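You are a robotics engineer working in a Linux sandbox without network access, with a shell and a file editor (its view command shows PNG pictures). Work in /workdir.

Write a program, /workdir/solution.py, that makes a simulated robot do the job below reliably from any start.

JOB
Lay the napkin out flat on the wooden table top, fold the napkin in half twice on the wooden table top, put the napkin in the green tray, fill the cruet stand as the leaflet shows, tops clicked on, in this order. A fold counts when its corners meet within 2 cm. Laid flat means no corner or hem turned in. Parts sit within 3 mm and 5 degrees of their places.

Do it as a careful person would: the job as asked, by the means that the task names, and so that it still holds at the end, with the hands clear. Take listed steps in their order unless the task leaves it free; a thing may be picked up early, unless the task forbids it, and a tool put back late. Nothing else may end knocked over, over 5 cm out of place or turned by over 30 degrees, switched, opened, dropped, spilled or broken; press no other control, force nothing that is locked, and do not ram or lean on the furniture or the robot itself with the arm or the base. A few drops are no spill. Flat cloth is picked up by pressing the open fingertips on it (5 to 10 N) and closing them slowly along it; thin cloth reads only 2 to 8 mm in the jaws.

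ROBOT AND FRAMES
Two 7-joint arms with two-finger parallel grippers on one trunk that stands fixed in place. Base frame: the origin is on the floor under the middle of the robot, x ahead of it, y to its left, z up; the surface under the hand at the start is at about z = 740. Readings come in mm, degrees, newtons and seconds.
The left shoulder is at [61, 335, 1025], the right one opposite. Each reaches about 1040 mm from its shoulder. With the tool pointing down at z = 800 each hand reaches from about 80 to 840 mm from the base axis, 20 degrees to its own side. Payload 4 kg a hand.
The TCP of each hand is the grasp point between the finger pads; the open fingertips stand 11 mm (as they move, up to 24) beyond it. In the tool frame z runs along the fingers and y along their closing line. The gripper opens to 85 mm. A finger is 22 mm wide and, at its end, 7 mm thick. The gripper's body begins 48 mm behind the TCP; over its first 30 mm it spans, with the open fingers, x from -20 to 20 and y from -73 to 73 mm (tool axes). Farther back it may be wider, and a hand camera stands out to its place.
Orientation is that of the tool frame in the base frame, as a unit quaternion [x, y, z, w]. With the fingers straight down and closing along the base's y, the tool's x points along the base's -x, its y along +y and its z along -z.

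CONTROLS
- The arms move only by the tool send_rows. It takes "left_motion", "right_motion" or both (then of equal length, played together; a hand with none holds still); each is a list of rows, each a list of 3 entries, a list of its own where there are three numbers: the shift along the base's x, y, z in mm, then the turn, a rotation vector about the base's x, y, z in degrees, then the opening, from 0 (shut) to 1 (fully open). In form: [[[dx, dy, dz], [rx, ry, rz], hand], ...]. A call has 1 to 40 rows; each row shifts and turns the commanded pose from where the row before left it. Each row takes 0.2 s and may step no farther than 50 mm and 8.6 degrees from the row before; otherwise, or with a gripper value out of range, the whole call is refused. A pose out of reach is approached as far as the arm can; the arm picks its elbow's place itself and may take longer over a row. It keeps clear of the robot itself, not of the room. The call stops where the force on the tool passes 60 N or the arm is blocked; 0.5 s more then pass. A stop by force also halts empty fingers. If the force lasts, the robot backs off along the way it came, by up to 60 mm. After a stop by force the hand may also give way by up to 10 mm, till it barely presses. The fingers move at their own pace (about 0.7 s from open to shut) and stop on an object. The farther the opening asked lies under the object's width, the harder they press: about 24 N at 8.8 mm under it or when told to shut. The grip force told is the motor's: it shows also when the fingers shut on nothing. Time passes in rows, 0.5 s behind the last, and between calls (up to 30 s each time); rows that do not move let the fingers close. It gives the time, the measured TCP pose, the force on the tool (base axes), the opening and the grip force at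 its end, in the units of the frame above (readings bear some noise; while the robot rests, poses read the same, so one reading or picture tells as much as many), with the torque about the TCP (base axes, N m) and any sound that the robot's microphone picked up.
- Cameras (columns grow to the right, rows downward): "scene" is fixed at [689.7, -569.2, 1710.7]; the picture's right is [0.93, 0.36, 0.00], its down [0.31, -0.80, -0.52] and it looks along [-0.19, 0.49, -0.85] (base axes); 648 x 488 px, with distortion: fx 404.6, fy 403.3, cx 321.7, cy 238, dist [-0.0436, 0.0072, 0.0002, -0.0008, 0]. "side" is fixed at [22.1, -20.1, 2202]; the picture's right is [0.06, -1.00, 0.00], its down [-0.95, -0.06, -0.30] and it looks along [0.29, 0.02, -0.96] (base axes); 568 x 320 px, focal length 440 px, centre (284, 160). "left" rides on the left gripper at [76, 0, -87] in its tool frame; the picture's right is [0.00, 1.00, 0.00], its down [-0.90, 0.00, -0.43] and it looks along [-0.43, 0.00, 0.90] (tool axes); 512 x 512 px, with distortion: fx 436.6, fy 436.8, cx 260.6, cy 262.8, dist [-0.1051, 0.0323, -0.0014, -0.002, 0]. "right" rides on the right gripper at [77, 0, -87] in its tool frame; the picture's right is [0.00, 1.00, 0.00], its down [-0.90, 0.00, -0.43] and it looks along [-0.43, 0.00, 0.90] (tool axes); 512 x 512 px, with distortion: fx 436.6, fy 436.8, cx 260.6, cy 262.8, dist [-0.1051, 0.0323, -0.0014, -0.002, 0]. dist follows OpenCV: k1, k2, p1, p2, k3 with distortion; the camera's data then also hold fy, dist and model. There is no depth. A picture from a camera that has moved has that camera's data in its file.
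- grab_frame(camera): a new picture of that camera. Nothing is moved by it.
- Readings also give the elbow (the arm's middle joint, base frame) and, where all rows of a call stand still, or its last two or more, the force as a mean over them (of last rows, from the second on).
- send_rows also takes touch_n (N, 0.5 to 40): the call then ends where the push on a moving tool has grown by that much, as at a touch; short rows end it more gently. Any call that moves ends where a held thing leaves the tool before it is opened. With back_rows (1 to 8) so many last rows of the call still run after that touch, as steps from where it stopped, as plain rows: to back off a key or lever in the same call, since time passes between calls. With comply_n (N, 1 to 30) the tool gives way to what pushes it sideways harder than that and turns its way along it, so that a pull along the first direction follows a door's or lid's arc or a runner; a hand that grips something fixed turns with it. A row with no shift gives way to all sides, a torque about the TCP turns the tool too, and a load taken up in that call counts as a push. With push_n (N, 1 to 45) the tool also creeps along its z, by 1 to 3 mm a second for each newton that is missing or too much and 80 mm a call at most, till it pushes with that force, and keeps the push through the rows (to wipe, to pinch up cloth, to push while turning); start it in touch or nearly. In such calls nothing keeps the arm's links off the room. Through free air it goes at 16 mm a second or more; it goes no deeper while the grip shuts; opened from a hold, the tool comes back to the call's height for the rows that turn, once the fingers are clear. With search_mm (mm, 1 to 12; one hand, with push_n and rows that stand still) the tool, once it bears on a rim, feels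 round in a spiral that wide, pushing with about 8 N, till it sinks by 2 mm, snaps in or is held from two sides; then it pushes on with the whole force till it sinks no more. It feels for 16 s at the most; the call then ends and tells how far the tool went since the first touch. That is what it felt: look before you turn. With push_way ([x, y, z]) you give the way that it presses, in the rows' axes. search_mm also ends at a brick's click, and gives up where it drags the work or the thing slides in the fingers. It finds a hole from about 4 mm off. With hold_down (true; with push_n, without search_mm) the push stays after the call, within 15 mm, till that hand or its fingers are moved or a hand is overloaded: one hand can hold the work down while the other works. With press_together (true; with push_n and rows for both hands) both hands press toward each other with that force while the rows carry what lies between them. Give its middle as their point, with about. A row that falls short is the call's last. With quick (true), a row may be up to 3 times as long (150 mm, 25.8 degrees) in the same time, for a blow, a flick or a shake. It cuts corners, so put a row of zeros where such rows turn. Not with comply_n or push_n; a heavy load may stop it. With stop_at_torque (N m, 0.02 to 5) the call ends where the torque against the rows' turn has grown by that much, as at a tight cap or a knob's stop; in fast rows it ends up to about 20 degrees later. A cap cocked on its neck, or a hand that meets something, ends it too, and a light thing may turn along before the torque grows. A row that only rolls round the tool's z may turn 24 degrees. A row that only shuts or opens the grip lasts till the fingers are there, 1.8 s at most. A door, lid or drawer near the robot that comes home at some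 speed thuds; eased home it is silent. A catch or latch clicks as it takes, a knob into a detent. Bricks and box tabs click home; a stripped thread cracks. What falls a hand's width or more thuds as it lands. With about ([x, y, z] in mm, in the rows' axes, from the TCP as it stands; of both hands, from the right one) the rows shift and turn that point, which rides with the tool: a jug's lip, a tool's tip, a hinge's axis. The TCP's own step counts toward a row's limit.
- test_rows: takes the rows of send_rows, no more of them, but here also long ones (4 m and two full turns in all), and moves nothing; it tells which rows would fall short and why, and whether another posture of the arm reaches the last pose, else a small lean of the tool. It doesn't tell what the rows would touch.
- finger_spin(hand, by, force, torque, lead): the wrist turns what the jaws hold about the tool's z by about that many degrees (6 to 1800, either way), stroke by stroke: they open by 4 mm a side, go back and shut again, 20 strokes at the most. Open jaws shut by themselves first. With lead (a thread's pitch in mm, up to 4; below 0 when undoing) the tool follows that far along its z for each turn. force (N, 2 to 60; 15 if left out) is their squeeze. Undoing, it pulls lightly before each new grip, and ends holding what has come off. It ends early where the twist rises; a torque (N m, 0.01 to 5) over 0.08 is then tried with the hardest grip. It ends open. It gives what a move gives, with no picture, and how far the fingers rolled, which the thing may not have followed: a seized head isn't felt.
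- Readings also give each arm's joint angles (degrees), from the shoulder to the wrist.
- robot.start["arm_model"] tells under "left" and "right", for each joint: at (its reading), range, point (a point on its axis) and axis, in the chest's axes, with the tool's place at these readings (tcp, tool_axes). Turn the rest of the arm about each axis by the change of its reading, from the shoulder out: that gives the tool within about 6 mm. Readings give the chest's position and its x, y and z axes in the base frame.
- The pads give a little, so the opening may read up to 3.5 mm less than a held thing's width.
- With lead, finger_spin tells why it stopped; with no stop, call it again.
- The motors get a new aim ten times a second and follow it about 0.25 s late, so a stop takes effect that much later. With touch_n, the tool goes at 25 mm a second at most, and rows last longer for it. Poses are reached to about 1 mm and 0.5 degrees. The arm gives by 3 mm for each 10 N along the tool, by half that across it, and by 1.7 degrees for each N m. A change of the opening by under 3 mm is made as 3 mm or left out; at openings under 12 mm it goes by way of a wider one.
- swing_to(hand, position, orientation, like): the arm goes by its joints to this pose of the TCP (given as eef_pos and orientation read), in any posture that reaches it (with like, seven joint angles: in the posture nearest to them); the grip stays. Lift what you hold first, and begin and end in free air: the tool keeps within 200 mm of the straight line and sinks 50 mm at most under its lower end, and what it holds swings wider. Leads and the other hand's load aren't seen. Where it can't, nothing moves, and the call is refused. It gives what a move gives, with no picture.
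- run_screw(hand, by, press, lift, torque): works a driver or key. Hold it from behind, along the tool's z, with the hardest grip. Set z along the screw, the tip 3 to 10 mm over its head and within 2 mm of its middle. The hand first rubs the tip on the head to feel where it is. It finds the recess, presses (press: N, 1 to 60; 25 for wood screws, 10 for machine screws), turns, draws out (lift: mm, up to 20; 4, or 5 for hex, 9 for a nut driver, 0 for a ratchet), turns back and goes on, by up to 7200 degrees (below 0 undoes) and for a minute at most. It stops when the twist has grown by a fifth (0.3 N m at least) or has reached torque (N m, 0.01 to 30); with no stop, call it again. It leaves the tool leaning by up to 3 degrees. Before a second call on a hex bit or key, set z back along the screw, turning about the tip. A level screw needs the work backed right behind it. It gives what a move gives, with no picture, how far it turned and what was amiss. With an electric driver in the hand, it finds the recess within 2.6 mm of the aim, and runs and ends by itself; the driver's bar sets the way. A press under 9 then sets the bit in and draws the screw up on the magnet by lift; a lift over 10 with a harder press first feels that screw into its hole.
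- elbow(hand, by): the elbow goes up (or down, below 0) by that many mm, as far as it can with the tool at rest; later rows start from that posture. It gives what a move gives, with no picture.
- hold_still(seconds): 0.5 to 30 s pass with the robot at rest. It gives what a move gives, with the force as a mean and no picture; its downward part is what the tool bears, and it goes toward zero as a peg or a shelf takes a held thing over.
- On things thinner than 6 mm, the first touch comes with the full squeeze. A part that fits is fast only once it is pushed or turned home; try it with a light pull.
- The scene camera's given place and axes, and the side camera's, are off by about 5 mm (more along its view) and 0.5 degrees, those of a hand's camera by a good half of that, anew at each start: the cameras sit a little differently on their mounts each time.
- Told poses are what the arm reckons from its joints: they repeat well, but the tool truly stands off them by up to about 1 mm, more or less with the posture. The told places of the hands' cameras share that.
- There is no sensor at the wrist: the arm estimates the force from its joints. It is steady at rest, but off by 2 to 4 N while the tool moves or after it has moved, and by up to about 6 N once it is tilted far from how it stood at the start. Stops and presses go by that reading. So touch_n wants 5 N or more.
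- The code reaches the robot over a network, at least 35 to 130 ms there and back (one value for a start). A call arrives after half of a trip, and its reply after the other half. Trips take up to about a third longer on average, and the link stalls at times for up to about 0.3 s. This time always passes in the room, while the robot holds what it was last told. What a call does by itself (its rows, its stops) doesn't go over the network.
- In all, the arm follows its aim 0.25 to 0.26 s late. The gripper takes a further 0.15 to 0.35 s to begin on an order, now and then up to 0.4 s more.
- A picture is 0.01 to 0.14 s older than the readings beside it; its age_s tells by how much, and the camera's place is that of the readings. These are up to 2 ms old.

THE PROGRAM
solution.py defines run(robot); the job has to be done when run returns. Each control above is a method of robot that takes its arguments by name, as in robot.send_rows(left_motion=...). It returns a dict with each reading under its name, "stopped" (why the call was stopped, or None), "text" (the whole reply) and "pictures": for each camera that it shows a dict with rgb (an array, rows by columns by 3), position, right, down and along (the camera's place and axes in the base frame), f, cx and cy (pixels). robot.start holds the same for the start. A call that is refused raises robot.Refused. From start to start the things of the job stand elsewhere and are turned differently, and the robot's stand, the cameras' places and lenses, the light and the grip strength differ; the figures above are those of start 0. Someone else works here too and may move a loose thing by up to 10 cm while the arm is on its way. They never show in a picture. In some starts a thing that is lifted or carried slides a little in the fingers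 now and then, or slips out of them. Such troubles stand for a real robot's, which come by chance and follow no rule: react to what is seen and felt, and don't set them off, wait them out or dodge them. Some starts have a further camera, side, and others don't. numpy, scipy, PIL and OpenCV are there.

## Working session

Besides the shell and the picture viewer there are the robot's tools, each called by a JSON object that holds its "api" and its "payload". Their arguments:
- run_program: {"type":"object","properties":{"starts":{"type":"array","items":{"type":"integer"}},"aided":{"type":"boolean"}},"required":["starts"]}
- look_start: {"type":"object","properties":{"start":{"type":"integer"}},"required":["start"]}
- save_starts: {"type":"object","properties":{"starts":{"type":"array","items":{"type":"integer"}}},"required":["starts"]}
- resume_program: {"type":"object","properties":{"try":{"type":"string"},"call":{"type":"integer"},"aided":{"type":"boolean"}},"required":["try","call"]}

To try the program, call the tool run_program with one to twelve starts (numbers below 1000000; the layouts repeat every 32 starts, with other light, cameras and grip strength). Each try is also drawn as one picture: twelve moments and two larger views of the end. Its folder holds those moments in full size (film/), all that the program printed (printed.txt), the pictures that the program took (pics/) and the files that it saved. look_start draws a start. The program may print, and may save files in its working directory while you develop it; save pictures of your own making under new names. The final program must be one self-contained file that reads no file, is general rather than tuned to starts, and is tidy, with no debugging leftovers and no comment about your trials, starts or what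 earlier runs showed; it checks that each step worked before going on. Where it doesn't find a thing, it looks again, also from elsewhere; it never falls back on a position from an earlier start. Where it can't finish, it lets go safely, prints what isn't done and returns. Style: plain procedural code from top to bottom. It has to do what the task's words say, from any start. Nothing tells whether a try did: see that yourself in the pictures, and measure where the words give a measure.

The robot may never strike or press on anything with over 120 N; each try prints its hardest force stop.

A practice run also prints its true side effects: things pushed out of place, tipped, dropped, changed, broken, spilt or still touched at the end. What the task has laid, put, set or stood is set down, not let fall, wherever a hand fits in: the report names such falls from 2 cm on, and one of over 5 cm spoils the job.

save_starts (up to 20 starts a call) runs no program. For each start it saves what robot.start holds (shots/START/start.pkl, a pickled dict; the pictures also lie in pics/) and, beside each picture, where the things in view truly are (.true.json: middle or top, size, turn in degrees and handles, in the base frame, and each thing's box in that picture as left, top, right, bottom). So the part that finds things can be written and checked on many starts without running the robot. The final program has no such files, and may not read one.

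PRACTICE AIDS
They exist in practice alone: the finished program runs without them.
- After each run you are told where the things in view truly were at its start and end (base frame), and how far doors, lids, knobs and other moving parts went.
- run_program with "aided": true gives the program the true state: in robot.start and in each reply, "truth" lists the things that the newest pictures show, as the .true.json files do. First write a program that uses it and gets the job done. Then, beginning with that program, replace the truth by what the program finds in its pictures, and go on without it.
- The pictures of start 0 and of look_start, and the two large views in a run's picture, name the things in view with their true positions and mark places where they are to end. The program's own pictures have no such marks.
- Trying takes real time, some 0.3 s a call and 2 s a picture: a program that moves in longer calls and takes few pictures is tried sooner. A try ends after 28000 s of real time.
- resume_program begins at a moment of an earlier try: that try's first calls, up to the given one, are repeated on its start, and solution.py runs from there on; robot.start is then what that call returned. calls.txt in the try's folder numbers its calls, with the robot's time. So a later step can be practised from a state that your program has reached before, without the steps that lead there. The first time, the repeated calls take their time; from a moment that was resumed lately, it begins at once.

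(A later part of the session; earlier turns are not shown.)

```bash
cd /workdir; sed -n 290,345p dev/p7_napkin.py; cat dev/xlib.py; cat dev/x10.py; cat dev/x5.py; cat dev/build.sh
```

```text
        for holds in ((first, second), (second, first)):
            if holds[0]["point"][1] > holds[1]["point"][1] - 90 and all(cost > -worth for cost, _ in plans):
                cost, plan = plan_spreading(*holds)
                plans += [(cost / 15 - worth, plan)] * int(cost < 14)
    return min(plans, key=lambda entry: entry[0])[1] if plans else None


def spread(plan):
    """Lifts the napkin by two places, draws it taut and lays it down again. False if the hands found no hold."""
    span, turns, way = plan["span"], plan["turns"], plan["way"]
    if not pinch(pair_at(plan["middle"], plan["z"], plan["angle"], span, turns), PINCH_WIDTH):
        return False
    (start, end), angle = laying_line(way), 90 + wrap(plan["angle"] - 90)
    level = {hand: np.array([plan["off"][hand] - 90, 0.0, 0.0]) for hand in HANDS}
    stops = [pair_at(plan["middle"], TABLE + 110, angle, span - 12, turns)]
    for share in (0.25, 0.5, 0.75, 1.0):
        blend = {hand: level[hand] + (1 - share) * (turns[hand] + np.array([plan["angle"] - angle, 0, 0]) - level[hand]) for hand in HANDS}
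        stops.append(pair_at(plan["middle"] + (work_middle() - plan["middle"]) * share, TABLE + min(110 + 330 * share, 335),
                             angle + (90 - angle) * share, min(span - 12, span + (205 - span) * share), blend))
    follow(route(stops, 35))
    wide = np.arange(3.0, (276 - distance(*map(fingertips, HANDS))) / 2, 3.0)
    if len(wide) and holding():
        follow({hand: [(position(hand) + [0, SIDE[hand] * step, 0], orientation(hand)) for step in wide] for hand in HANDS}, touch_n=6)
    span = distance(*map(fingertips, HANDS)) - 4
    lay_down(start, end - [way * 12, 0], TABLE + 30, 254, 90, span, level)
    comb_out(end, way, span, level)
    if span < 255 and share_a_hem(*plan["holds"].values()):
        set_grip(HANDS, [0] * 4, push_n=4)
        slide_fingers({hand: np.array([0.0, SIDE[hand]]) for hand in HANDS}, [13, 28, *[PINCH_WIDTH] * 3], 4)
    clear_off()
    return True


def comb_out(end, way, span, turns):
    """Touches down moving inward and back, which brushes the tips that hang beside the fingers outward on the table."""
    follow(route([pair_at(end - [way * back, 0], TABLE + z, 90, span - narrower, turns)
                  for back, z, narrower in ((14, 24, 10), (22, 7, 36), (22, 7, 36), (0, 7, 0))], 7))


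def both_ways(stages, span, yaws, width, roll=0.0):
    """The better of the two ways to share out the ends of a line: its cost, stages and turns."""
    plans = []
    for flip in (0, 180):
        turned = [(middle, z, angle + flip) for middle, z, angle in stages]
        crossed = max(abs(wrap(turned[0][2] - 90)) - 95, 0)
        if crossed < 45:
            cost, turns = plan_pair(turned, span, dict.fromkeys(HANDS, yaws), width, roll * (1 - flip / 90))
            plans.append((cost + crossed / 8, turned, turns))
    return min(plans, key=lambda plan: plan[0])


def smooth(shape, share, width):
    """Draws ridges out with the fingertips of both hands, on each line at a share of the sides where the napkin lies too narrow."""
    corners, line, pulls = as_rectangle(shape)[0], shape["outline"], 0
    for turns, place in ((0, share), (0, 1 - share), (1, share), (1, 1 - share)):
        first, second, third, fourth = np.roll(corners, turns, axis=0)


import time, json, traceback
LOG=open('log.txt','w'); JL=open('joints.txt','w')
np.set_printoptions(suppress=True,linewidth=170,precision=1)
def log(*a):
    print(*a,file=LOG,flush=True)
X={'n':0,'calls':0,'truth':{},'tag':''}
class Spy:
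    def __init__(s,robot): s.r=robot; s.start=robot.start; s.Refused=robot.Refused
    def __getattr__(s,name):
        def call(**k):
            r=getattr(s.r,name)(**k); X['calls']+=1
            if 'right_eef_pos' in r: print(X['calls'],name,r['clock'],*(f"{h[0]} {np.round(r[h+'_eef_pos'])} {np.round(r[h+'_joint angles'])}" for h in HANDS),file=JL,flush=True)
            if name=='grab_frame':
                X['n']+=1; h=k['camera']; p=r['pictures'][h]; f=f"x{X['n']:03d}_{X['tag']}"; X['file']=f
                cv2.imwrite(f+'.png',p['rgb'][:,:,::-1]); d={a:(v.tolist() if hasattr(v,'tolist') else v) for a,v in p.items() if a!='rgb'}
                if h in HANDS: d.update(hand=h,tcp=position(h).tolist(),axes=orientation(h).tolist(),opening=opening(h))
                d['truth']=X['last']=r.get('truth') or []; json.dump(d,open(f+'.json','w'))
            elif name=='send_rows':
                hs=[h for h in HANDS if h+'_motion' in k]; o={a:v for a,v in k.items() if 'motion' not in a}
                extra=[l for l in r['text'].split('\n') if l.startswith(('heard','the right tool','the left tool')) or 'short' in l]
                if o or r['stopped'] or extra or X.get('all') or (len(k[hs[0]+'_motion'])==1 and not any(k[hs[0]+'_motion'][0][0])):
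                    log(f"    c{X['calls']} t{r['clock']:.0f}",*(f"{h[0]}{np.array(r[h+'_eef_pos'])} F{np.array(r[h+'_contact_force']).round()} o{r[h+'_opening']}" for h in hs),o or '',(r['stopped'] or '').split(':',1)[-1][:46],[e[:130] for e in extra] or '',reading(hs[0],'joint angles').round() if 'short' in r['text'] else '')
            elif name=='test_rows' and 'fall short' in r['text']: log('    test:',r['text'][:170].replace('\n',' ').replace('(1 is at the shoulder)',''),reading([h for h in HANDS if h+'_motion' in k][0],'joint angles').round())
            elif name=='elbow': log('    elbow',reading(k['hand'],'joint angles').round(),'->',np.round(r[k['hand']+'_joint angles']))
            return r
        return call
def true_of(name):
    return [t for t in X.get('last',[]) if t['name']=={'pourer':'pourer','top':'shaker top'}.get(KINDS.get(name),{'stand':'cruet stand'}.get(name,name))]
def short(a):
    if isinstance(a,dict): return a.get('name','{}')
    if isinstance(a,(float,np.floating)): return f'{a:.0f}'
    return a if isinstance(a,(str,int,bool)) else ''
def trace(name,after=None):
    f=globals()[name]
    def g(*a,**k):
        old=X['tag']; X['tag']=(name+'-'+str(short(a[0]) if a else '')).replace(' ','-').strip('-')
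        if not after: log(f"{name} {' '.join(str(short(x)) for x in a)} c{X['calls']} t{state['reply']['clock']:.0f}")
        try: r=f(*a,**k)
        except Lost: log('  LOST in',name); raise
        finally: X['tag']=old
        if after: after(r,*a)
        return r
    g.__name__=name; globals()[name]=g
def a_locate(r,name,yaw):
    s=state[name]; c=s['foot']+s['axis']*height_of(name)/2; T=true_of(name); t=min(T,key=lambda t:distance(t['centre'],c)) if T else None
    log('  locate',name,X['file'][:4],c.round(),f"tilt {tilt_of(s['axis']):.0f} to {heading(s['axis']):.0f} s{s['score']:.2f}",*(('err',c-t['centre'],'tilt',t['tilt']) if t else ()))
def a_stand(r,yaw,*a):
    s=state['stand']; T=true_of('stand')
    log('  stand',X['file'][:4],s['foot'].round(),f"s{s['score']:.2f}",*(('err',s['foot']+13*UP-T[0]['centre'],round(wrap(s['yaw']-T[0]['yaw'],90),1)) if T else ()))
    if not a and state['placed']:
        n=state['placed'][-1]; c=seat_of(n)+UP*height_of(n)/2; T=true_of(n)
        if T: t=min(T,key=lambda t:distance(t['centre'],c)); log('  PLACED',n,'true-seat',t['centre']-c,'tilt',t['tilt'])
def a_take(r,name,up): log('  took',name,*(('foot',r['foot'],'pitch',round(np.degrees(np.arctan2(r['axis'][0],-r['axis'][2]))),'gf',state['reply']['right_gripper_force']) if r else ('NONE',)))
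def xinit(robot):
    state.update(robot=Spy(robot),reply=robot.start,cameras={},placed=[],clicks=0,random=np.random.default_rng(0),grip={h:(85.0 if robot.start[h+'_opening']>80 else 0.0 if robot.start[h+'_opening']<9 else robot.start[h+'_opening']) for h in HANDS})
    for n in('survey','set_aside','lay_ready','recover','mount','park_stand','fit_in','press_home','first_look'): trace(n)
    trace('locate',a_locate); trace('locate_stand',a_stand); trace('take',a_take); trace('sits_in_place',lambda r,n:log('  sits',n,r)); before('let_go',lambda:'held' in state and 'stand' in state and log('  depth',round(foot_height(state['held'])-seat_of(state['held']['name'])[2],1))); X['t0']=time.time()
def guarded(f,*a):
    try: f(*a); log('DONE',f.__name__,f"t{state['reply']['clock']:.0f} real {time.time()-X['t0']:.0f}"); return True
    except Unfinished as e: log('UNFINISHED',f.__name__,e)
    except Exception: log('CRASH',traceback.format_exc()[-900:])

def plan_png(shape,tag,marks=()):
    p=shape['picture']; o=np.arange(-200,200,1.0); mid=(shape['outline'].min(0)+shape['outline'].max(0))/2; P=np.stack(np.meshgrid(mid[0]-o,mid[1]-o,[741.],indexing='ij'),-1)[:,:,0]
    im=cv2.remap(p['rgb'][:,:,::-1].copy(),project(p,P).astype(np.float32),None,cv2.INTER_CUBIC); px=lambda q:(int(round(mid[1]-q[1]+200)),int(round(mid[0]-q[0]+200)))
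    for q in shape['outline'][::5]: cv2.circle(im,px(q),0,(255,255,0),-1)
    for i,q in enumerate(shape['truth'].get('own_corners',[])): cv2.putText(im,str(i),px(q),0,0.45,(255,0,0),2); cv2.circle(im,px(q),2,(255,0,0),-1)
    for a,b,col in marks: cv2.line(im,px(a),px(b),col,2)
    cv2.putText(im,tag,(4,392),0,0.6,(0,255,255),2); cv2.imwrite(shape['file'],im)
def a_see(shape,*a):
    T=true_of('napkin'); t=shape['truth']=T[0] if T else {}; c,sides,stray=as_rectangle(shape); shape['file']='n'+X['file'][1:4]+'.png'; X['shape']=shape
    C=np.array(t.get('own_corners',np.zeros((4,3)))); d=lambda i,j:round(distance(C[i],C[j])); D=sorted(d(i,j) for i in range(4) for j in range(i))
    shape['tag']=f"{t.get('lies_open')} "+(f"gap {D[-1]}" if D[-1]<60 else f"gaps {D[0]},{D[1]}" if D[1]<60 else '')+f" st{stray:.0f}"; plan_png(shape,shape['tag'])
    log('  SEE',shape['file'],shape['tag'],'sides',sides.round(),'z',C[:,2]-740,'top',t.get('top_z'),'mid',c.mean(0).round())
def a_pinch(r,poses,width,*a):
    log('  pinch',width,*(f"{h[0]} yaw {yaw_and_lean(p[1])[0]:.0f} lean {np.linalg.norm(yaw_and_lean(p[1])[1]):.0f} o{opening(h)}" for h,p in poses.items()))
    if 'shape' in X: plan_png(X['shape'],X['shape']['tag'],[((p[0]+p[1][:,2]*24-p[1][:,1]*width/2),(p[0]+p[1][:,2]*24+p[1][:,1]*width/2),(0,255,0) if h=='left' else (255,0,255)) for h,p in poses.items()])
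def a_corners(r,shape):
    C=np.array(X['shape']['truth'].get('own_corners',np.zeros((4,3))))[:,:2]
    log('  corners',*(f"{a['worth']:.2f}/{b['worth']:.2f}{a['red']}:{np.argmin(D)}@{D.min():.0f}".replace(', ','') for a,b in r if a['red'] and max(a['worth'],b['worth'])>0 for D in [np.linalg.norm(C-(a['point']-37*a['along']-15*a['inward']),axis=1)]),'hems',sum(not a['red'] and a['worth']>0.2 for a,b in r))
def a_relief(r,s,p):
    o=np.arange(-200,200,1.0); mid=(s['outline'].min(0)+s['outline'].max(0))/2; P=np.stack(np.meshgrid(mid[0]-o,mid[1]-o,indexing='ij'),-1)
    im=cv2.applyColorMap(np.clip((sample(s['relief'],(P-s['origin'])[...,::-1]/2)+2)*10,0,255).astype(np.uint8),cv2.COLORMAP_TURBO)
    M=np.zeros((400,400),np.uint8); cv2.fillPoly(M,[np.round((mid-s['outline']+200)[:,::-1]).astype(np.int32)],1); im[M==0]=0; cv2.imwrite('h'+s['file'][1:],im)
def tips(tag,cams=('scene',)):
    for c in cams: X['tag']=tag+'-'+c; state['robot'].grab_frame(camera=c)
    if not true_of('napkin'): return log('  TIP',tag,'unseen')
    C=np.array(true_of('napkin')[0]['own_corners']); out=[]
    for h in HANDS:
        t=fingertips(h); k=int(np.argmin(np.linalg.norm(C-t,axis=1))); d=C[k]-t
        out.append(f"{h[0]}{k} out {d[1]*SIDE[h]:.0f} x {d[0]:.0f} z{C[k][2]-740:.0f} o{opening(h)} |")
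    log('  TIP',tag,X['file'][:4],*out)
def a_lay(r,start,end,floor,hang,angle,span,turns):
    log('  laid',start.round(),end.round(),f'span {span:.0f}',*(f"{h[0]} o{opening(h)} err {np.linalg.norm(position(h)-pair_at(end,floor+6,angle,span,turns)[h][0]):.0f}" for h in turns))
    pass
def napkin_traces():
    for n in('spread','smooth','turn_out','fetch_napkin','fold_first','fold_second','put_in_tray','uncover_stand','slide_pressed'): trace(n)
    trace('see_napkin',a_see); trace('pinch_up',a_pinch); trace('possible_holds',a_corners); trace('add_relief',a_relief); trace('lay_down',a_lay); trace('corner_gap',a_meet); trace('in_tray',lambda r,s:r and log('  in tray'))
    trace('choose_holds',lambda r,*a:log('  holds',r and ''.join('C' if h['red'] else 'a' for h in r['holds'].values())+f" span {r['span']:.0f} way {r['way']} angle {r['angle']:.0f} final {share_a_hem(*r['holds'].values())} worth {[round(h['worth'],2) for h in r['holds'].values()]}"))
    trace('locate_tray',lambda r:log('  tray',state['tray']))
def a_meet(r,shape,red,loose):
    log('  MEET',f'est{r:.0f}',X['shape']['tag'],red,(np.array(X['shape']['truth'].get('own_corners',np.zeros((4,3))))-[0,0,740]).astype(int).tolist())

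def resumed(robot,board,tray,leaflet):
    r=robot.hold_still(seconds=0.5); robot.start.update({k:v for k,v in r.items() if k not in robot.start})
    robot.start.setdefault('arm_model',{'left':{'axis':[[0,0,-1]]*7,'tool_axes':[[0,0,-1]]*3},'right':{'axis':[[0,0,1]]*7,'tool_axes':[[0,0,-1]]*3}})
    xinit(robot); napkin_traces(); state['reply']=r
    for k,v in (('board',board),('tray',tray),('leaflet',leaflet)): state[k]={'foot':np.array([v[0],v[1],740.]),'yaw':v[2]}
def peek(tag,cams=('scene',)):
    for c in cams: X['tag']=tag+'-'+c; state['robot'].grab_frame(camera=c)
    T=true_of('napkin')
    if T: C=np.array(T[0]['own_corners']); log('  PEEK',tag,X['file'][:4],(C-[0,0,740]).astype(int).tolist(),'top',T[0]['top_z'],[opening(h) for h in HANDS])
def before(name,f):
    g=globals()[name]; globals()[name]=lambda *a,**k:(f(),g(*a,**k))[1]
def after(name,f):
    g=globals()[name]; globals()[name]=lambda *a,**k:(g(*a,**k),f())[0]
def run(robot):
    xinit(robot); napkin_traces(); globals().update(MOST_FOLDS=3)
    k=int(abs(robot.start['pictures']['scene']['position'][0])*10)%2
    globals()['CLOSED_CORNER_PINCH']=[(50,60),(66,78)][k]; log('VARIANT',CLOSED_CORNER_PINCH)
    f=choose_holds
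    def capped(*a):
        if state['reply']['clock']>CAP: raise Unfinished('time cap')
        return f(*a)
    globals()['choose_holds']=capped
    g=corner_gap
    def gap(s,red,l):
        r=g(s,red,l)
        if l==0: add_relief(s,view_aslant('left',s['picture'])); return min(r,15) if r<30 else r
        X['trays']=X.get('trays',0)+1
        return 99 if X['trays']==1 else 0
    globals()['corner_gap']=gap
    h=fold_first
    def first(*a):
        if state['reply']['clock']>CAP+30: raise Unfinished('time cap')
        return h(*a)
    globals()['fold_first']=first
    before('fold_second',lambda:peek('strip',('right',))); after('take_loose_corners',lambda:peek('taken',('right',)))
    sg=set_grip
    def grip(hands,widths,**o):
        if list(widths)==[8,14]: peek('swung',('right',))
        return sg(hands,widths,**o)
    globals()['set_grip']=grip
    if guarded(first_look) and guarded(clear_work_area): guarded(do_napkin)
CAP=560
def run(robot):
    xinit(robot); napkin_traces(); globals().update(MOST_PASSES=9,MOST_FOLDS=2,print=lambda *a,**k:(LOG.write(' '.join(map(str,a))+'\n'),LOG.flush()))
    f=choose_holds
    def capped(*a):
        if state['reply']['clock']>620: raise Unfinished('time cap')
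        return f(*a)
    globals()['choose_holds']=capped
    if guarded(first_look):
        for step in (clear_work_area,do_napkin,fill_stand): guarded(step) or let_go_safely()
        for h in HANDS: rest(h)
#!/bin/bash
# build.sh [experiment]: assembles solution.py
cd /workdir
if [ -n "$1" ]; then cat dev/p[0-8]*.py dev/xlib.py dev/$1.py > solution.py; else cat dev/p[0-9]*.py > solution.py; fi
python3 -m py_compile solution.py && wc -l solution.py
```

```bash
cd /workdir/dev; cat t37.py; cat t38.py; python3 t37.py 071 081 2>&1 | cut -c1-330
```

```text
import sys,glob,re,cv2,json,numpy as np
# true state of each corner at every near-flat look: displacement from the best-fit square
def fit(C):
    best=None
    for drop in range(4):
        for flip in (1,-1):
            Q=np.array([[-1,-1],[1,-1],[1,1],[-1,1]])*156.*[1,flip]; k=[i for i in range(4) if i!=drop]
            a,b=Q[k]-Q[k].mean(0),C[k,:2]-C[k,:2].mean(0); t=np.arctan2((a[:,0]*b[:,1]-a[:,1]*b[:,0]).sum(),(a*b).sum()); R=np.array([[np.cos(t),-np.sin(t)],[np.sin(t),np.cos(t)]])
            P=(Q-Q[k].mean(0))@R.T+C[k,:2].mean(0); e=np.linalg.norm(P-C[:,:2],axis=1)
            if best is None or e[k].sum()<best[0]: best=(e[k].sum(),e,flip)
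    return best[1],best[2]
if __name__=='__main__':
  for run in sys.argv[1:]:
    for d in sorted(glob.glob(f'/workdir/runs/{run}*')):
        out=[]
        for l in open(d+'/log.txt'):
            if l.startswith(('spread','smooth','turn_out','fold_first','fetch','open_')): out.append(l[:2].upper())
            if l.startswith('fold_first') and 'all' not in sys.argv: break
            m=re.match(r'  SEE n(\d+).png ([\d.]+)',l)
            if m and float(m[2])>0.8:
                t=[t for t in json.load(open(glob.glob(d+f'/x{m[1]}*.json')[0]))['truth'] if t['name']=='napkin'][0]; C=np.array(t['own_corners']); e,f=fit(C)
                out.append(f"[{m[1]}{'+' if f>0 else '-'} {m[2][1:]} "+' '.join(f"c{i}:{e[i]:.0f}z{C[i,2]-740:.0f}" for i in range(4) if e[i]>16)+']')
        print(d[-3:],' '.join(out))
import sys; sys.argv_=sys.argv[1:]
from t35 import *
# t38.py run:start:pic:corner ...  close plan views of corners
ims=[];L=[]
for a in sys.argv[1:]:
    run,s,ns,k=a.split(':')
    for n in ns.split(','):
        f=glob.glob(f'/workdir/runs/{run}_start{s}/x{int(n):03d}_*.json')[0]; C=corners(f); k=int(k); m=C[k,:2]+unit(C[:,:2].mean(0)-C[k,:2])*10
        ims.append(plan(f,m,65,0.5)); L.append(f'{s} {n} c{k}')
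mont(ims,6,1,'/workdir/view/a.png',L)
480 SP [014- .93 c2:25z1] SM [016- .96 ] SM [018- .97 ] SM [020- .99 ] SM FO
482 SP [015- .84 c3:81z1] SM [017- .92 c3:69z1] TU [020- .94 c3:37z1] SM TU SP [025- .92 c1:35z1] SM [028- .93 c3:28z1] TU [031- .92 c0:17z1 c3:30z1] SM [034- .97 ] SM SM [037- .97 ] FO
484 SP SP [013- .95 c0:25z1] SM [015- .97 ] TU SM [018- .99 ] SM SM FO
485 SP [011- .85 c3:92z5] SP [014- .91 c1:42z1 c3:20z8] SM [017- .93 c1:36z1] TU SM [020- .95 c1:21z1] TU [023- .96 c3:17z8] SM SM FO
487 SP [011- .92 ] SM [013- .98 ] SM SM SM FO
492 SP [012- .95 c3:28z5] SM [014- .98 c3:20z4] TU [016- .99 ] SM [018- .98 c3:17z1] TU [021- .99 c3:18z1] SM [024- .98 c3:20z1] SM [027- .99 c3:21z1] SP [029- .95 c2:32z1] SM [031- .96 c2:24z1] TU [034- .97 ] SM [037- .98 c3:16z1] TU [040- .97 ] SM SM [043- .98 ]
494 SP [012- .97 ] SM [014- .98 ] SM [016- .98 ] SM SM FO
496 SP [023- .96 ] SM [025- .97 ] TU SM [027- .98 ] SM SM FO
497 SP [012- .96 ] SM [014- .97 ] SM [016- .98 ] SM SM FO
498 SP SP [025+ .86 c0:41z14 c1:22z1 c3:16z1] SM [027+ .96 ] SM [029+ .96 ] SM [031+ .98 ] SM FO
504 SP [012- .94 c0:41z1] SM TU [015- .89 c0:98z29] SM [018- .89 c0:98z30] TU [021- .88 c0:26z24] SP [023- .97 ] SM SM SM SM FO
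507 SP SP [013- .96 ] SM [016- .98 ] SM [019- .99 ] SM SM FO
512 SP [014- .95 ] SM [016- .98 ] SM [018- .98 ] SM SM FO
513 SP SP SP SP SP SM TU SM [024- .81 c0:36z3 c2:87z1 c3:49z1] SP SP SP SP
515 SP [014- .93 c0:27z1] SM [016- .97 ] SM SM [018- .98 ] SM [020- .98 ] FO
518 SP [013- .94 c3:30z2] SM [015- .98 c3:18z2] SM SM SM FO
520 SP [011- .94 c3:33z1] SM [013- .97 c3:16z1] TU SM [015- .98 ] TU SM SM [017- .98 c3:17z1] SP [019- .95 c3:66z1] SM [021- .97 c3:62z1] TU [024- .96 c3:57z1] SM [027- .97 c3:57z1] TU [030- .95 c3:64z1] SM [033- .97 c3:64z1] SM [036- .91 c3:63z9] SP [039- .97 c3:27z1] SM TU [041- .97 c3:50z1] SM TU [044- .96 c3:44z1] SM [047- .
521 SP SP SP [016- .93 c3:54z1] SM TU [019- .95 c3:94z1] SP [021- .93 c3:38z1] SM [023- .97 c3:35z1] TU [025- .98 c3:32z1] SM [027- .99 c3:32z1] TU [030- .99 c3:31z1] SM SM SP [032- .9 c2:59z1 c3:21z1] SM [034- .94 c2:57z1] TU [036- .95 c2:60z1] SM TU SM SM SP [038- .93 c1:25z1] SM [040- .98 ] SM [042- .98 ] SM SM
523 SP [012- .95 c3:38z9] SM [014- .97 c3:32z9] TU SM [016- .97 c3:19z10] SM SM FO
525 SP [014- .86 c2:96z3] SM [016- .91 c2:90z3] TU SP [022- .92 c3:55z0] SP [025- .96 c1:19z5] SM [028- .97 ] SM [031- .98 ] SM SM FO
527 SP SP [013- .95 c3:26z2] SM [015- .97 ] SM [017- .98 ] SM SM FO
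529 SP [012- .87 c2:60z2] SP [015- .97 ] SM SM SM SM FO
533 SP [011- .95 c3:17z1] SM [013- .98 ] SM SM SM FO
535 SP [017- .9 c2:36z1] SP [019- .96 c1:21z1] SM [022- .97 ] TU SM [025- .0 ] SM SM FO
```

```bash
cd /workdir; cat dev/p0_core.py; sed -n 280,296p dev/p7_napkin.py
```

```text
import cv2
import numpy as np
from scipy import ndimage, optimize
from scipy.spatial.transform import Rotation

# All lengths are in mm and all angles in degrees, in the base frame.
HANDS = ("left", "right")
SHOULDER = {"left": np.array([61.0, 335.0, 1025.0]), "right": np.array([61.0, -335.0, 1025.0])}
UP = np.array([0.0, 0.0, 1.0])
FULL_OPENING = 85.0
CAMERA_IN_TOOL = np.array([76.5, 0.0, -87.0])
CAMERA_PITCH = 25.4
UPPER_ARM, FOREARM, TOOL_LENGTH = 420.8, 314.3, 310.0
ARM_REACH = (258.0, 716.0)

# What the program knows: the robot, its last reply, the grips asked for and all that was seen.
state = {}


class Unfinished(Exception):
    """A step of the job could not be done."""


class Lost(Exception):
    """The hand missed a thing, or no longer has it."""


# ---------------------------------------------------------------- geometry

def unit(vector):
    vector = np.asarray(vector, float)
    return vector / max(np.linalg.norm(vector), 1e-9)


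def heading(vector):
    return np.degrees(np.arctan2(vector[1], vector[0]))


def direction(angle):
    return np.array([np.cos(np.radians(angle)), np.sin(np.radians(angle))])


def wrap(angle, period=360.0):
    return (angle + period / 2) % period - period / 2


def at_height(xy, z):
    return np.array([xy[0], xy[1], z], float)


def distance(a, b):
    return float(np.linalg.norm(np.asarray(a)[:2] - np.asarray(b)[:2]))


def turn(rotation_vector):
    return Rotation.from_rotvec(rotation_vector, degrees=True).as_matrix()


def turn_between(first, second):
    return Rotation.from_matrix(second @ first.T).as_rotvec(degrees=True)


def tool_axes(yaw, lean=(0.0, 0.0)):
    """Fingers down with the camera on the side `yaw`, then tipped so that they point along `lean`."""
    return turn([lean[1], -lean[0], 0.0]) @ turn([0.0, 0.0, yaw]) @ np.diag([1.0, -1.0, -1.0])


def yaw_and_lean(axes):
    lean = unit(axes[:2, 2]) * np.degrees(np.arccos(np.clip(-axes[2, 2], -1, 1)))
    return heading(turn([-lean[1], lean[0], 0.0]) @ axes[:, 0]), lean


def bearing(hand, point):
    """The yaw at which the wrist is in the middle of its range."""
    return heading(np.asarray(point)[:2] - SHOULDER[hand][:2])


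def arm_shape(hand, point, axes):
    """The wrist's distance from the shoulder, and how far the upper arm leans out with the elbow at its highest."""
    wrist = point - TOOL_LENGTH * axes[:, 2] - SHOULDER[hand]
    reach = np.linalg.norm(wrist)
    spread = np.arccos(min((UPPER_ARM ** 2 + reach ** 2 - FOREARM ** 2) / (2 * UPPER_ARM * reach), 1.0))
    return reach, np.degrees(np.arccos(wrist[2] / reach) - spread)


def wrist_in_range(hand, point, axes, slack=0.0):
    """The upper arm has to stay leaning out: upright, it lets the shoulder wind round to its end stop."""
    reach, leaning = arm_shape(hand, point, axes)
    return ARM_REACH[0] - slack < reach < ARM_REACH[1] + slack and leaning > 10 - slack / 2


def comfortable(hand, point, axes):
    """Whether a pose lies well within the range of the arm and of its wrist's turn and bend."""
    wrist, leaning = point - TOOL_LENGTH * axes[:, 2] - SHOULDER[hand], direction(arm_shape(hand, point, axes)[1])
    forearm = unit(wrist - UPPER_ARM * at_height(unit(wrist[:2]) * leaning[1], leaning[0]))
    return (wrist_in_range(hand, point, axes) and abs(wrap(yaw_and_lean(axes)[0] - bearing(hand, point))) <= 135
            and forearm @ axes[:, 2] > direction(108)[0])


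def eased(hand, point, axes):
    """The pose with the fingers leaning as much farther out or in as the arm's reach asks."""
    outward = direction(bearing(hand, point))
    for angle in sorted(range(-45, 60, 3), key=abs):
        leaning = turn([outward[1] * angle, -outward[0] * angle, 0.0]) @ axes
        if wrist_in_range(hand, point, leaning):
            return point, leaning
    return point, axes


# ---------------------------------------------------------------- motion

def reading(hand, name):
    return np.array(state["reply"][f"{hand}_{name}"], float)


def position(hand):
    return reading(hand, "eef_pos")


def orientation(hand):
    return Rotation.from_quat(reading(hand, "orientation")).as_matrix()


def opening(hand):
    return float(reading(hand, "opening"))


def wound_yaw(hand):
    """The hand's yaw, with the full turn that its wrist stands in."""
    model = state["robot"].start["arm_model"][hand]
    sense = -np.sign(np.dot(model["axis"][6], model["tool_axes"][2]))
    rough = sense * reading(hand, "joint angles")[[4, 6]].sum() + bearing(hand, position(hand))
    return rough + wrap(yaw_and_lean(orientation(hand))[0] - rough)


def posture(hand, point, axes):
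    """A pose as six numbers that can be blended without passing the wrist's end stop."""
    yaw, lean = yaw_and_lean(axes)
    return np.r_[point, bearing(hand, point) + wrap(yaw - bearing(hand, point)), lean]


def route(stops, speed=45.0, origin=None):
    """Poses along straight lines through stops {hand: (point, axes)}, from an origin or from where the hands are."""
    here = {hand: posture(hand, *origin[hand]) if origin else
            np.r_[position(hand), wound_yaw(hand), yaw_and_lean(orientation(hand))[1]] for hand in stops[0]}
    paths = {hand: [] for hand in here}
    turn_rate = min(8.0, speed / 3 + 1)
    for stop in stops:
        steps = {hand: posture(hand, *pose) - here[hand] for hand, pose in stop.items()}
        count = int(max(max(np.linalg.norm(step[:3]) / speed, np.linalg.norm(step[3:]) / turn_rate)
                        for step in steps.values())) + 1
        for hand, step in steps.items():
            values = here[hand] + np.outer(np.arange(1, count + 1) / count, step)
            paths[hand] += [(value[:3], tool_axes(value[3], value[4:])) for value in values]
            here[hand] = values[-1]
    return paths


def path_to(goals, speed=45.0):
    return route([goals], speed)


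def rows_along(paths):
    motions = {}
    for hand, path in paths.items():
        poses = [(position(hand), orientation(hand))] + list(path)
        motions[f"{hand}_motion"] = [
            [(b[0] - a[0]).tolist(), turn_between(a[1], b[1]).tolist(), state["grip"][hand] / FULL_OPENING]
            for a, b in zip(poses, poses[1:])]
    return motions


def send(motions, **options):
    """Plays rows of any number; returns why they were stopped, or None."""
    for first in range(0, len(next(iter(motions.values()))), 40):
        part = {name: rows[first:first + 40] for name, rows in motions.items()}
        state["reply"] = state["robot"].send_rows(**part, **options)
        state["clicks"] += any(line.startswith("heard") and "snap" in line for line in state["reply"]["text"].splitlines())
        if state["reply"]["stopped"]:
            break
    return state["reply"]["stopped"]


def follow(paths, **options):
    return send(rows_along(paths), **options)


def move(hand, point, axes=None, speed=45.0, **options):
    axes = orientation(hand) if axes is None else axes
    return follow(path_to({hand: (np.asarray(point, float), axes)}, speed), **options)


def shift(hands, step, speed=45.0, **options):
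    return follow(path_to({hand: (position(hand) + step, orientation(hand)) for hand in hands}, speed), **options)


def stands_at(hand, point, axes):
    return np.linalg.norm(position(hand) - point) < 4 and np.linalg.norm(turn_between(orientation(hand), axes)) < 3


def raise_elbow(hand, droop=45.0):
    """Brings the elbow back up where it has sunk to one side."""
    highest = SHOULDER[hand][2] + UPPER_ARM * np.cos(np.radians(arm_shape(hand, position(hand), orientation(hand))[1]))
    if highest - reading(hand, "elbow")[2] > droop:
        state["reply"] = state["robot"].elbow(hand=hand, by=float(highest - reading(hand, "elbow")[2]))


def in_reach(paths):
    sparse = {hand: path[::-(len(path) // 40 + 1)][::-1] for hand, path in paths.items()}
    motions = rows_along(sparse)
    return "fall short" not in state["robot"].test_rows(**motions)["text"]


def set_grip(hands, widths, **options):
    """Takes the fingers through the given openings while the hands stand still."""
    still = [0.0, 0.0, 0.0]
    rows = [[still, still, float(width) / FULL_OPENING] for width in widths]
    state["grip"].update({hand: float(widths[-1]) for hand in hands})
    return send({f"{hand}_motion": rows for hand in hands}, **options)


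def fingertip_reach(width):
    """How far the fingertips stand beyond the TCP at an opening."""
    return float(np.interp(width, [0, 20, 35, 50, 65, 75, 85], [24.4, 24.2, 23.3, 21.5, 18.5, 15.4, 11.0]))


# ---------------------------------------------------------------- cameras

def project(picture, points):
    """Pixel places of points."""
    offset = np.asarray(points, float) - picture["position"]
    depth = np.maximum(offset @ picture["along"], 1.0)
    x = np.clip(offset @ picture["right"] / depth, -1.2, 1.2)
    y = np.clip(offset @ picture["down"] / depth, -1.2, 1.2)
    k1, k2, p1, p2, k3 = picture.get("dist", np.zeros(5))
    r = x * x + y * y
    scale = 1 + r * (k1 + r * (k2 + r * k3))
    return np.stack([picture["cx"] + picture["f"] * (x * scale + 2 * p1 * x * y + p2 * (r + 2 * x * x)),
                     picture["cy"] + picture.get("fy", picture["f"]) * (y * scale + p1 * (r + 2 * y * y) + 2 * p2 * x * y)], -1)


def sight_lines(picture, pixels):
    """Unit vectors from the camera through pixels."""
    matrix = np.array([[picture["f"], 0, picture["cx"]], [0, picture.get("fy", picture["f"]), picture["cy"]], [0, 0, 1]])
    flat = cv2.undistortPoints(np.asarray(pixels, float).reshape(-1, 1, 2), matrix,
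                               np.asarray(picture.get("dist", np.zeros(5)), float)).reshape(-1, 2)
    lines = np.outer(flat[:, 0], picture["right"]) + np.outer(flat[:, 1], picture["down"]) + picture["along"]
    return lines / np.linalg.norm(lines, axis=1, keepdims=True)


def on_level(picture, pixels, z):
    """Where the sight lines through pixels meet the level z."""
    lines = sight_lines(picture, pixels)
    return picture["position"] + lines * ((z - picture["position"][2]) / lines[:, 2:])


def looking_down(camera_point, yaw=0.0, lean=(0.0, 0.0)):
    """The hand's pose that puts its camera at a point, looking down but for `lean`."""
    axes = turn([lean[1], -lean[0], 0.0]) @ tool_axes(yaw, direction(yaw) * CAMERA_PITCH)
    return camera_point - axes @ CAMERA_IN_TOOL, axes
    cost, plan["turns"] = plan_pair([(plan["middle"], plan["z"], plan["angle"])], plan["span"], yaws, PINCH_WIDTH)
    crossed = max(abs(wrap(plan["angle"] - 90)) - 95, 0)
    return cost + sum(map(abs, plan["off"].values())) / 12 + crossed / 8 + 2 * (plan["way"] < 0), plan


def choose_holds(shape, boldness):
    """The best plan to spread the napkin, or None; the bolder, the more of a chance the lesser ones get."""
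    ways = [(worth + boldness * state["random"].normal(), first, second) for worth, first, second in ways_to_hold(shape)]
    plans = []
    for worth, first, second in sorted(ways, key=lambda way: -way[0])[:60]:
        for holds in ((first, second), (second, first)):
            if holds[0]["point"][1] > holds[1]["point"][1] - 90 and all(cost > -worth for cost, _ in plans):
                cost, plan = plan_spreading(*holds)
                plans += [(cost / 15 - worth, plan)] * int(cost < 14)
    return min(plans, key=lambda entry: entry[0])[1] if plans else None
```

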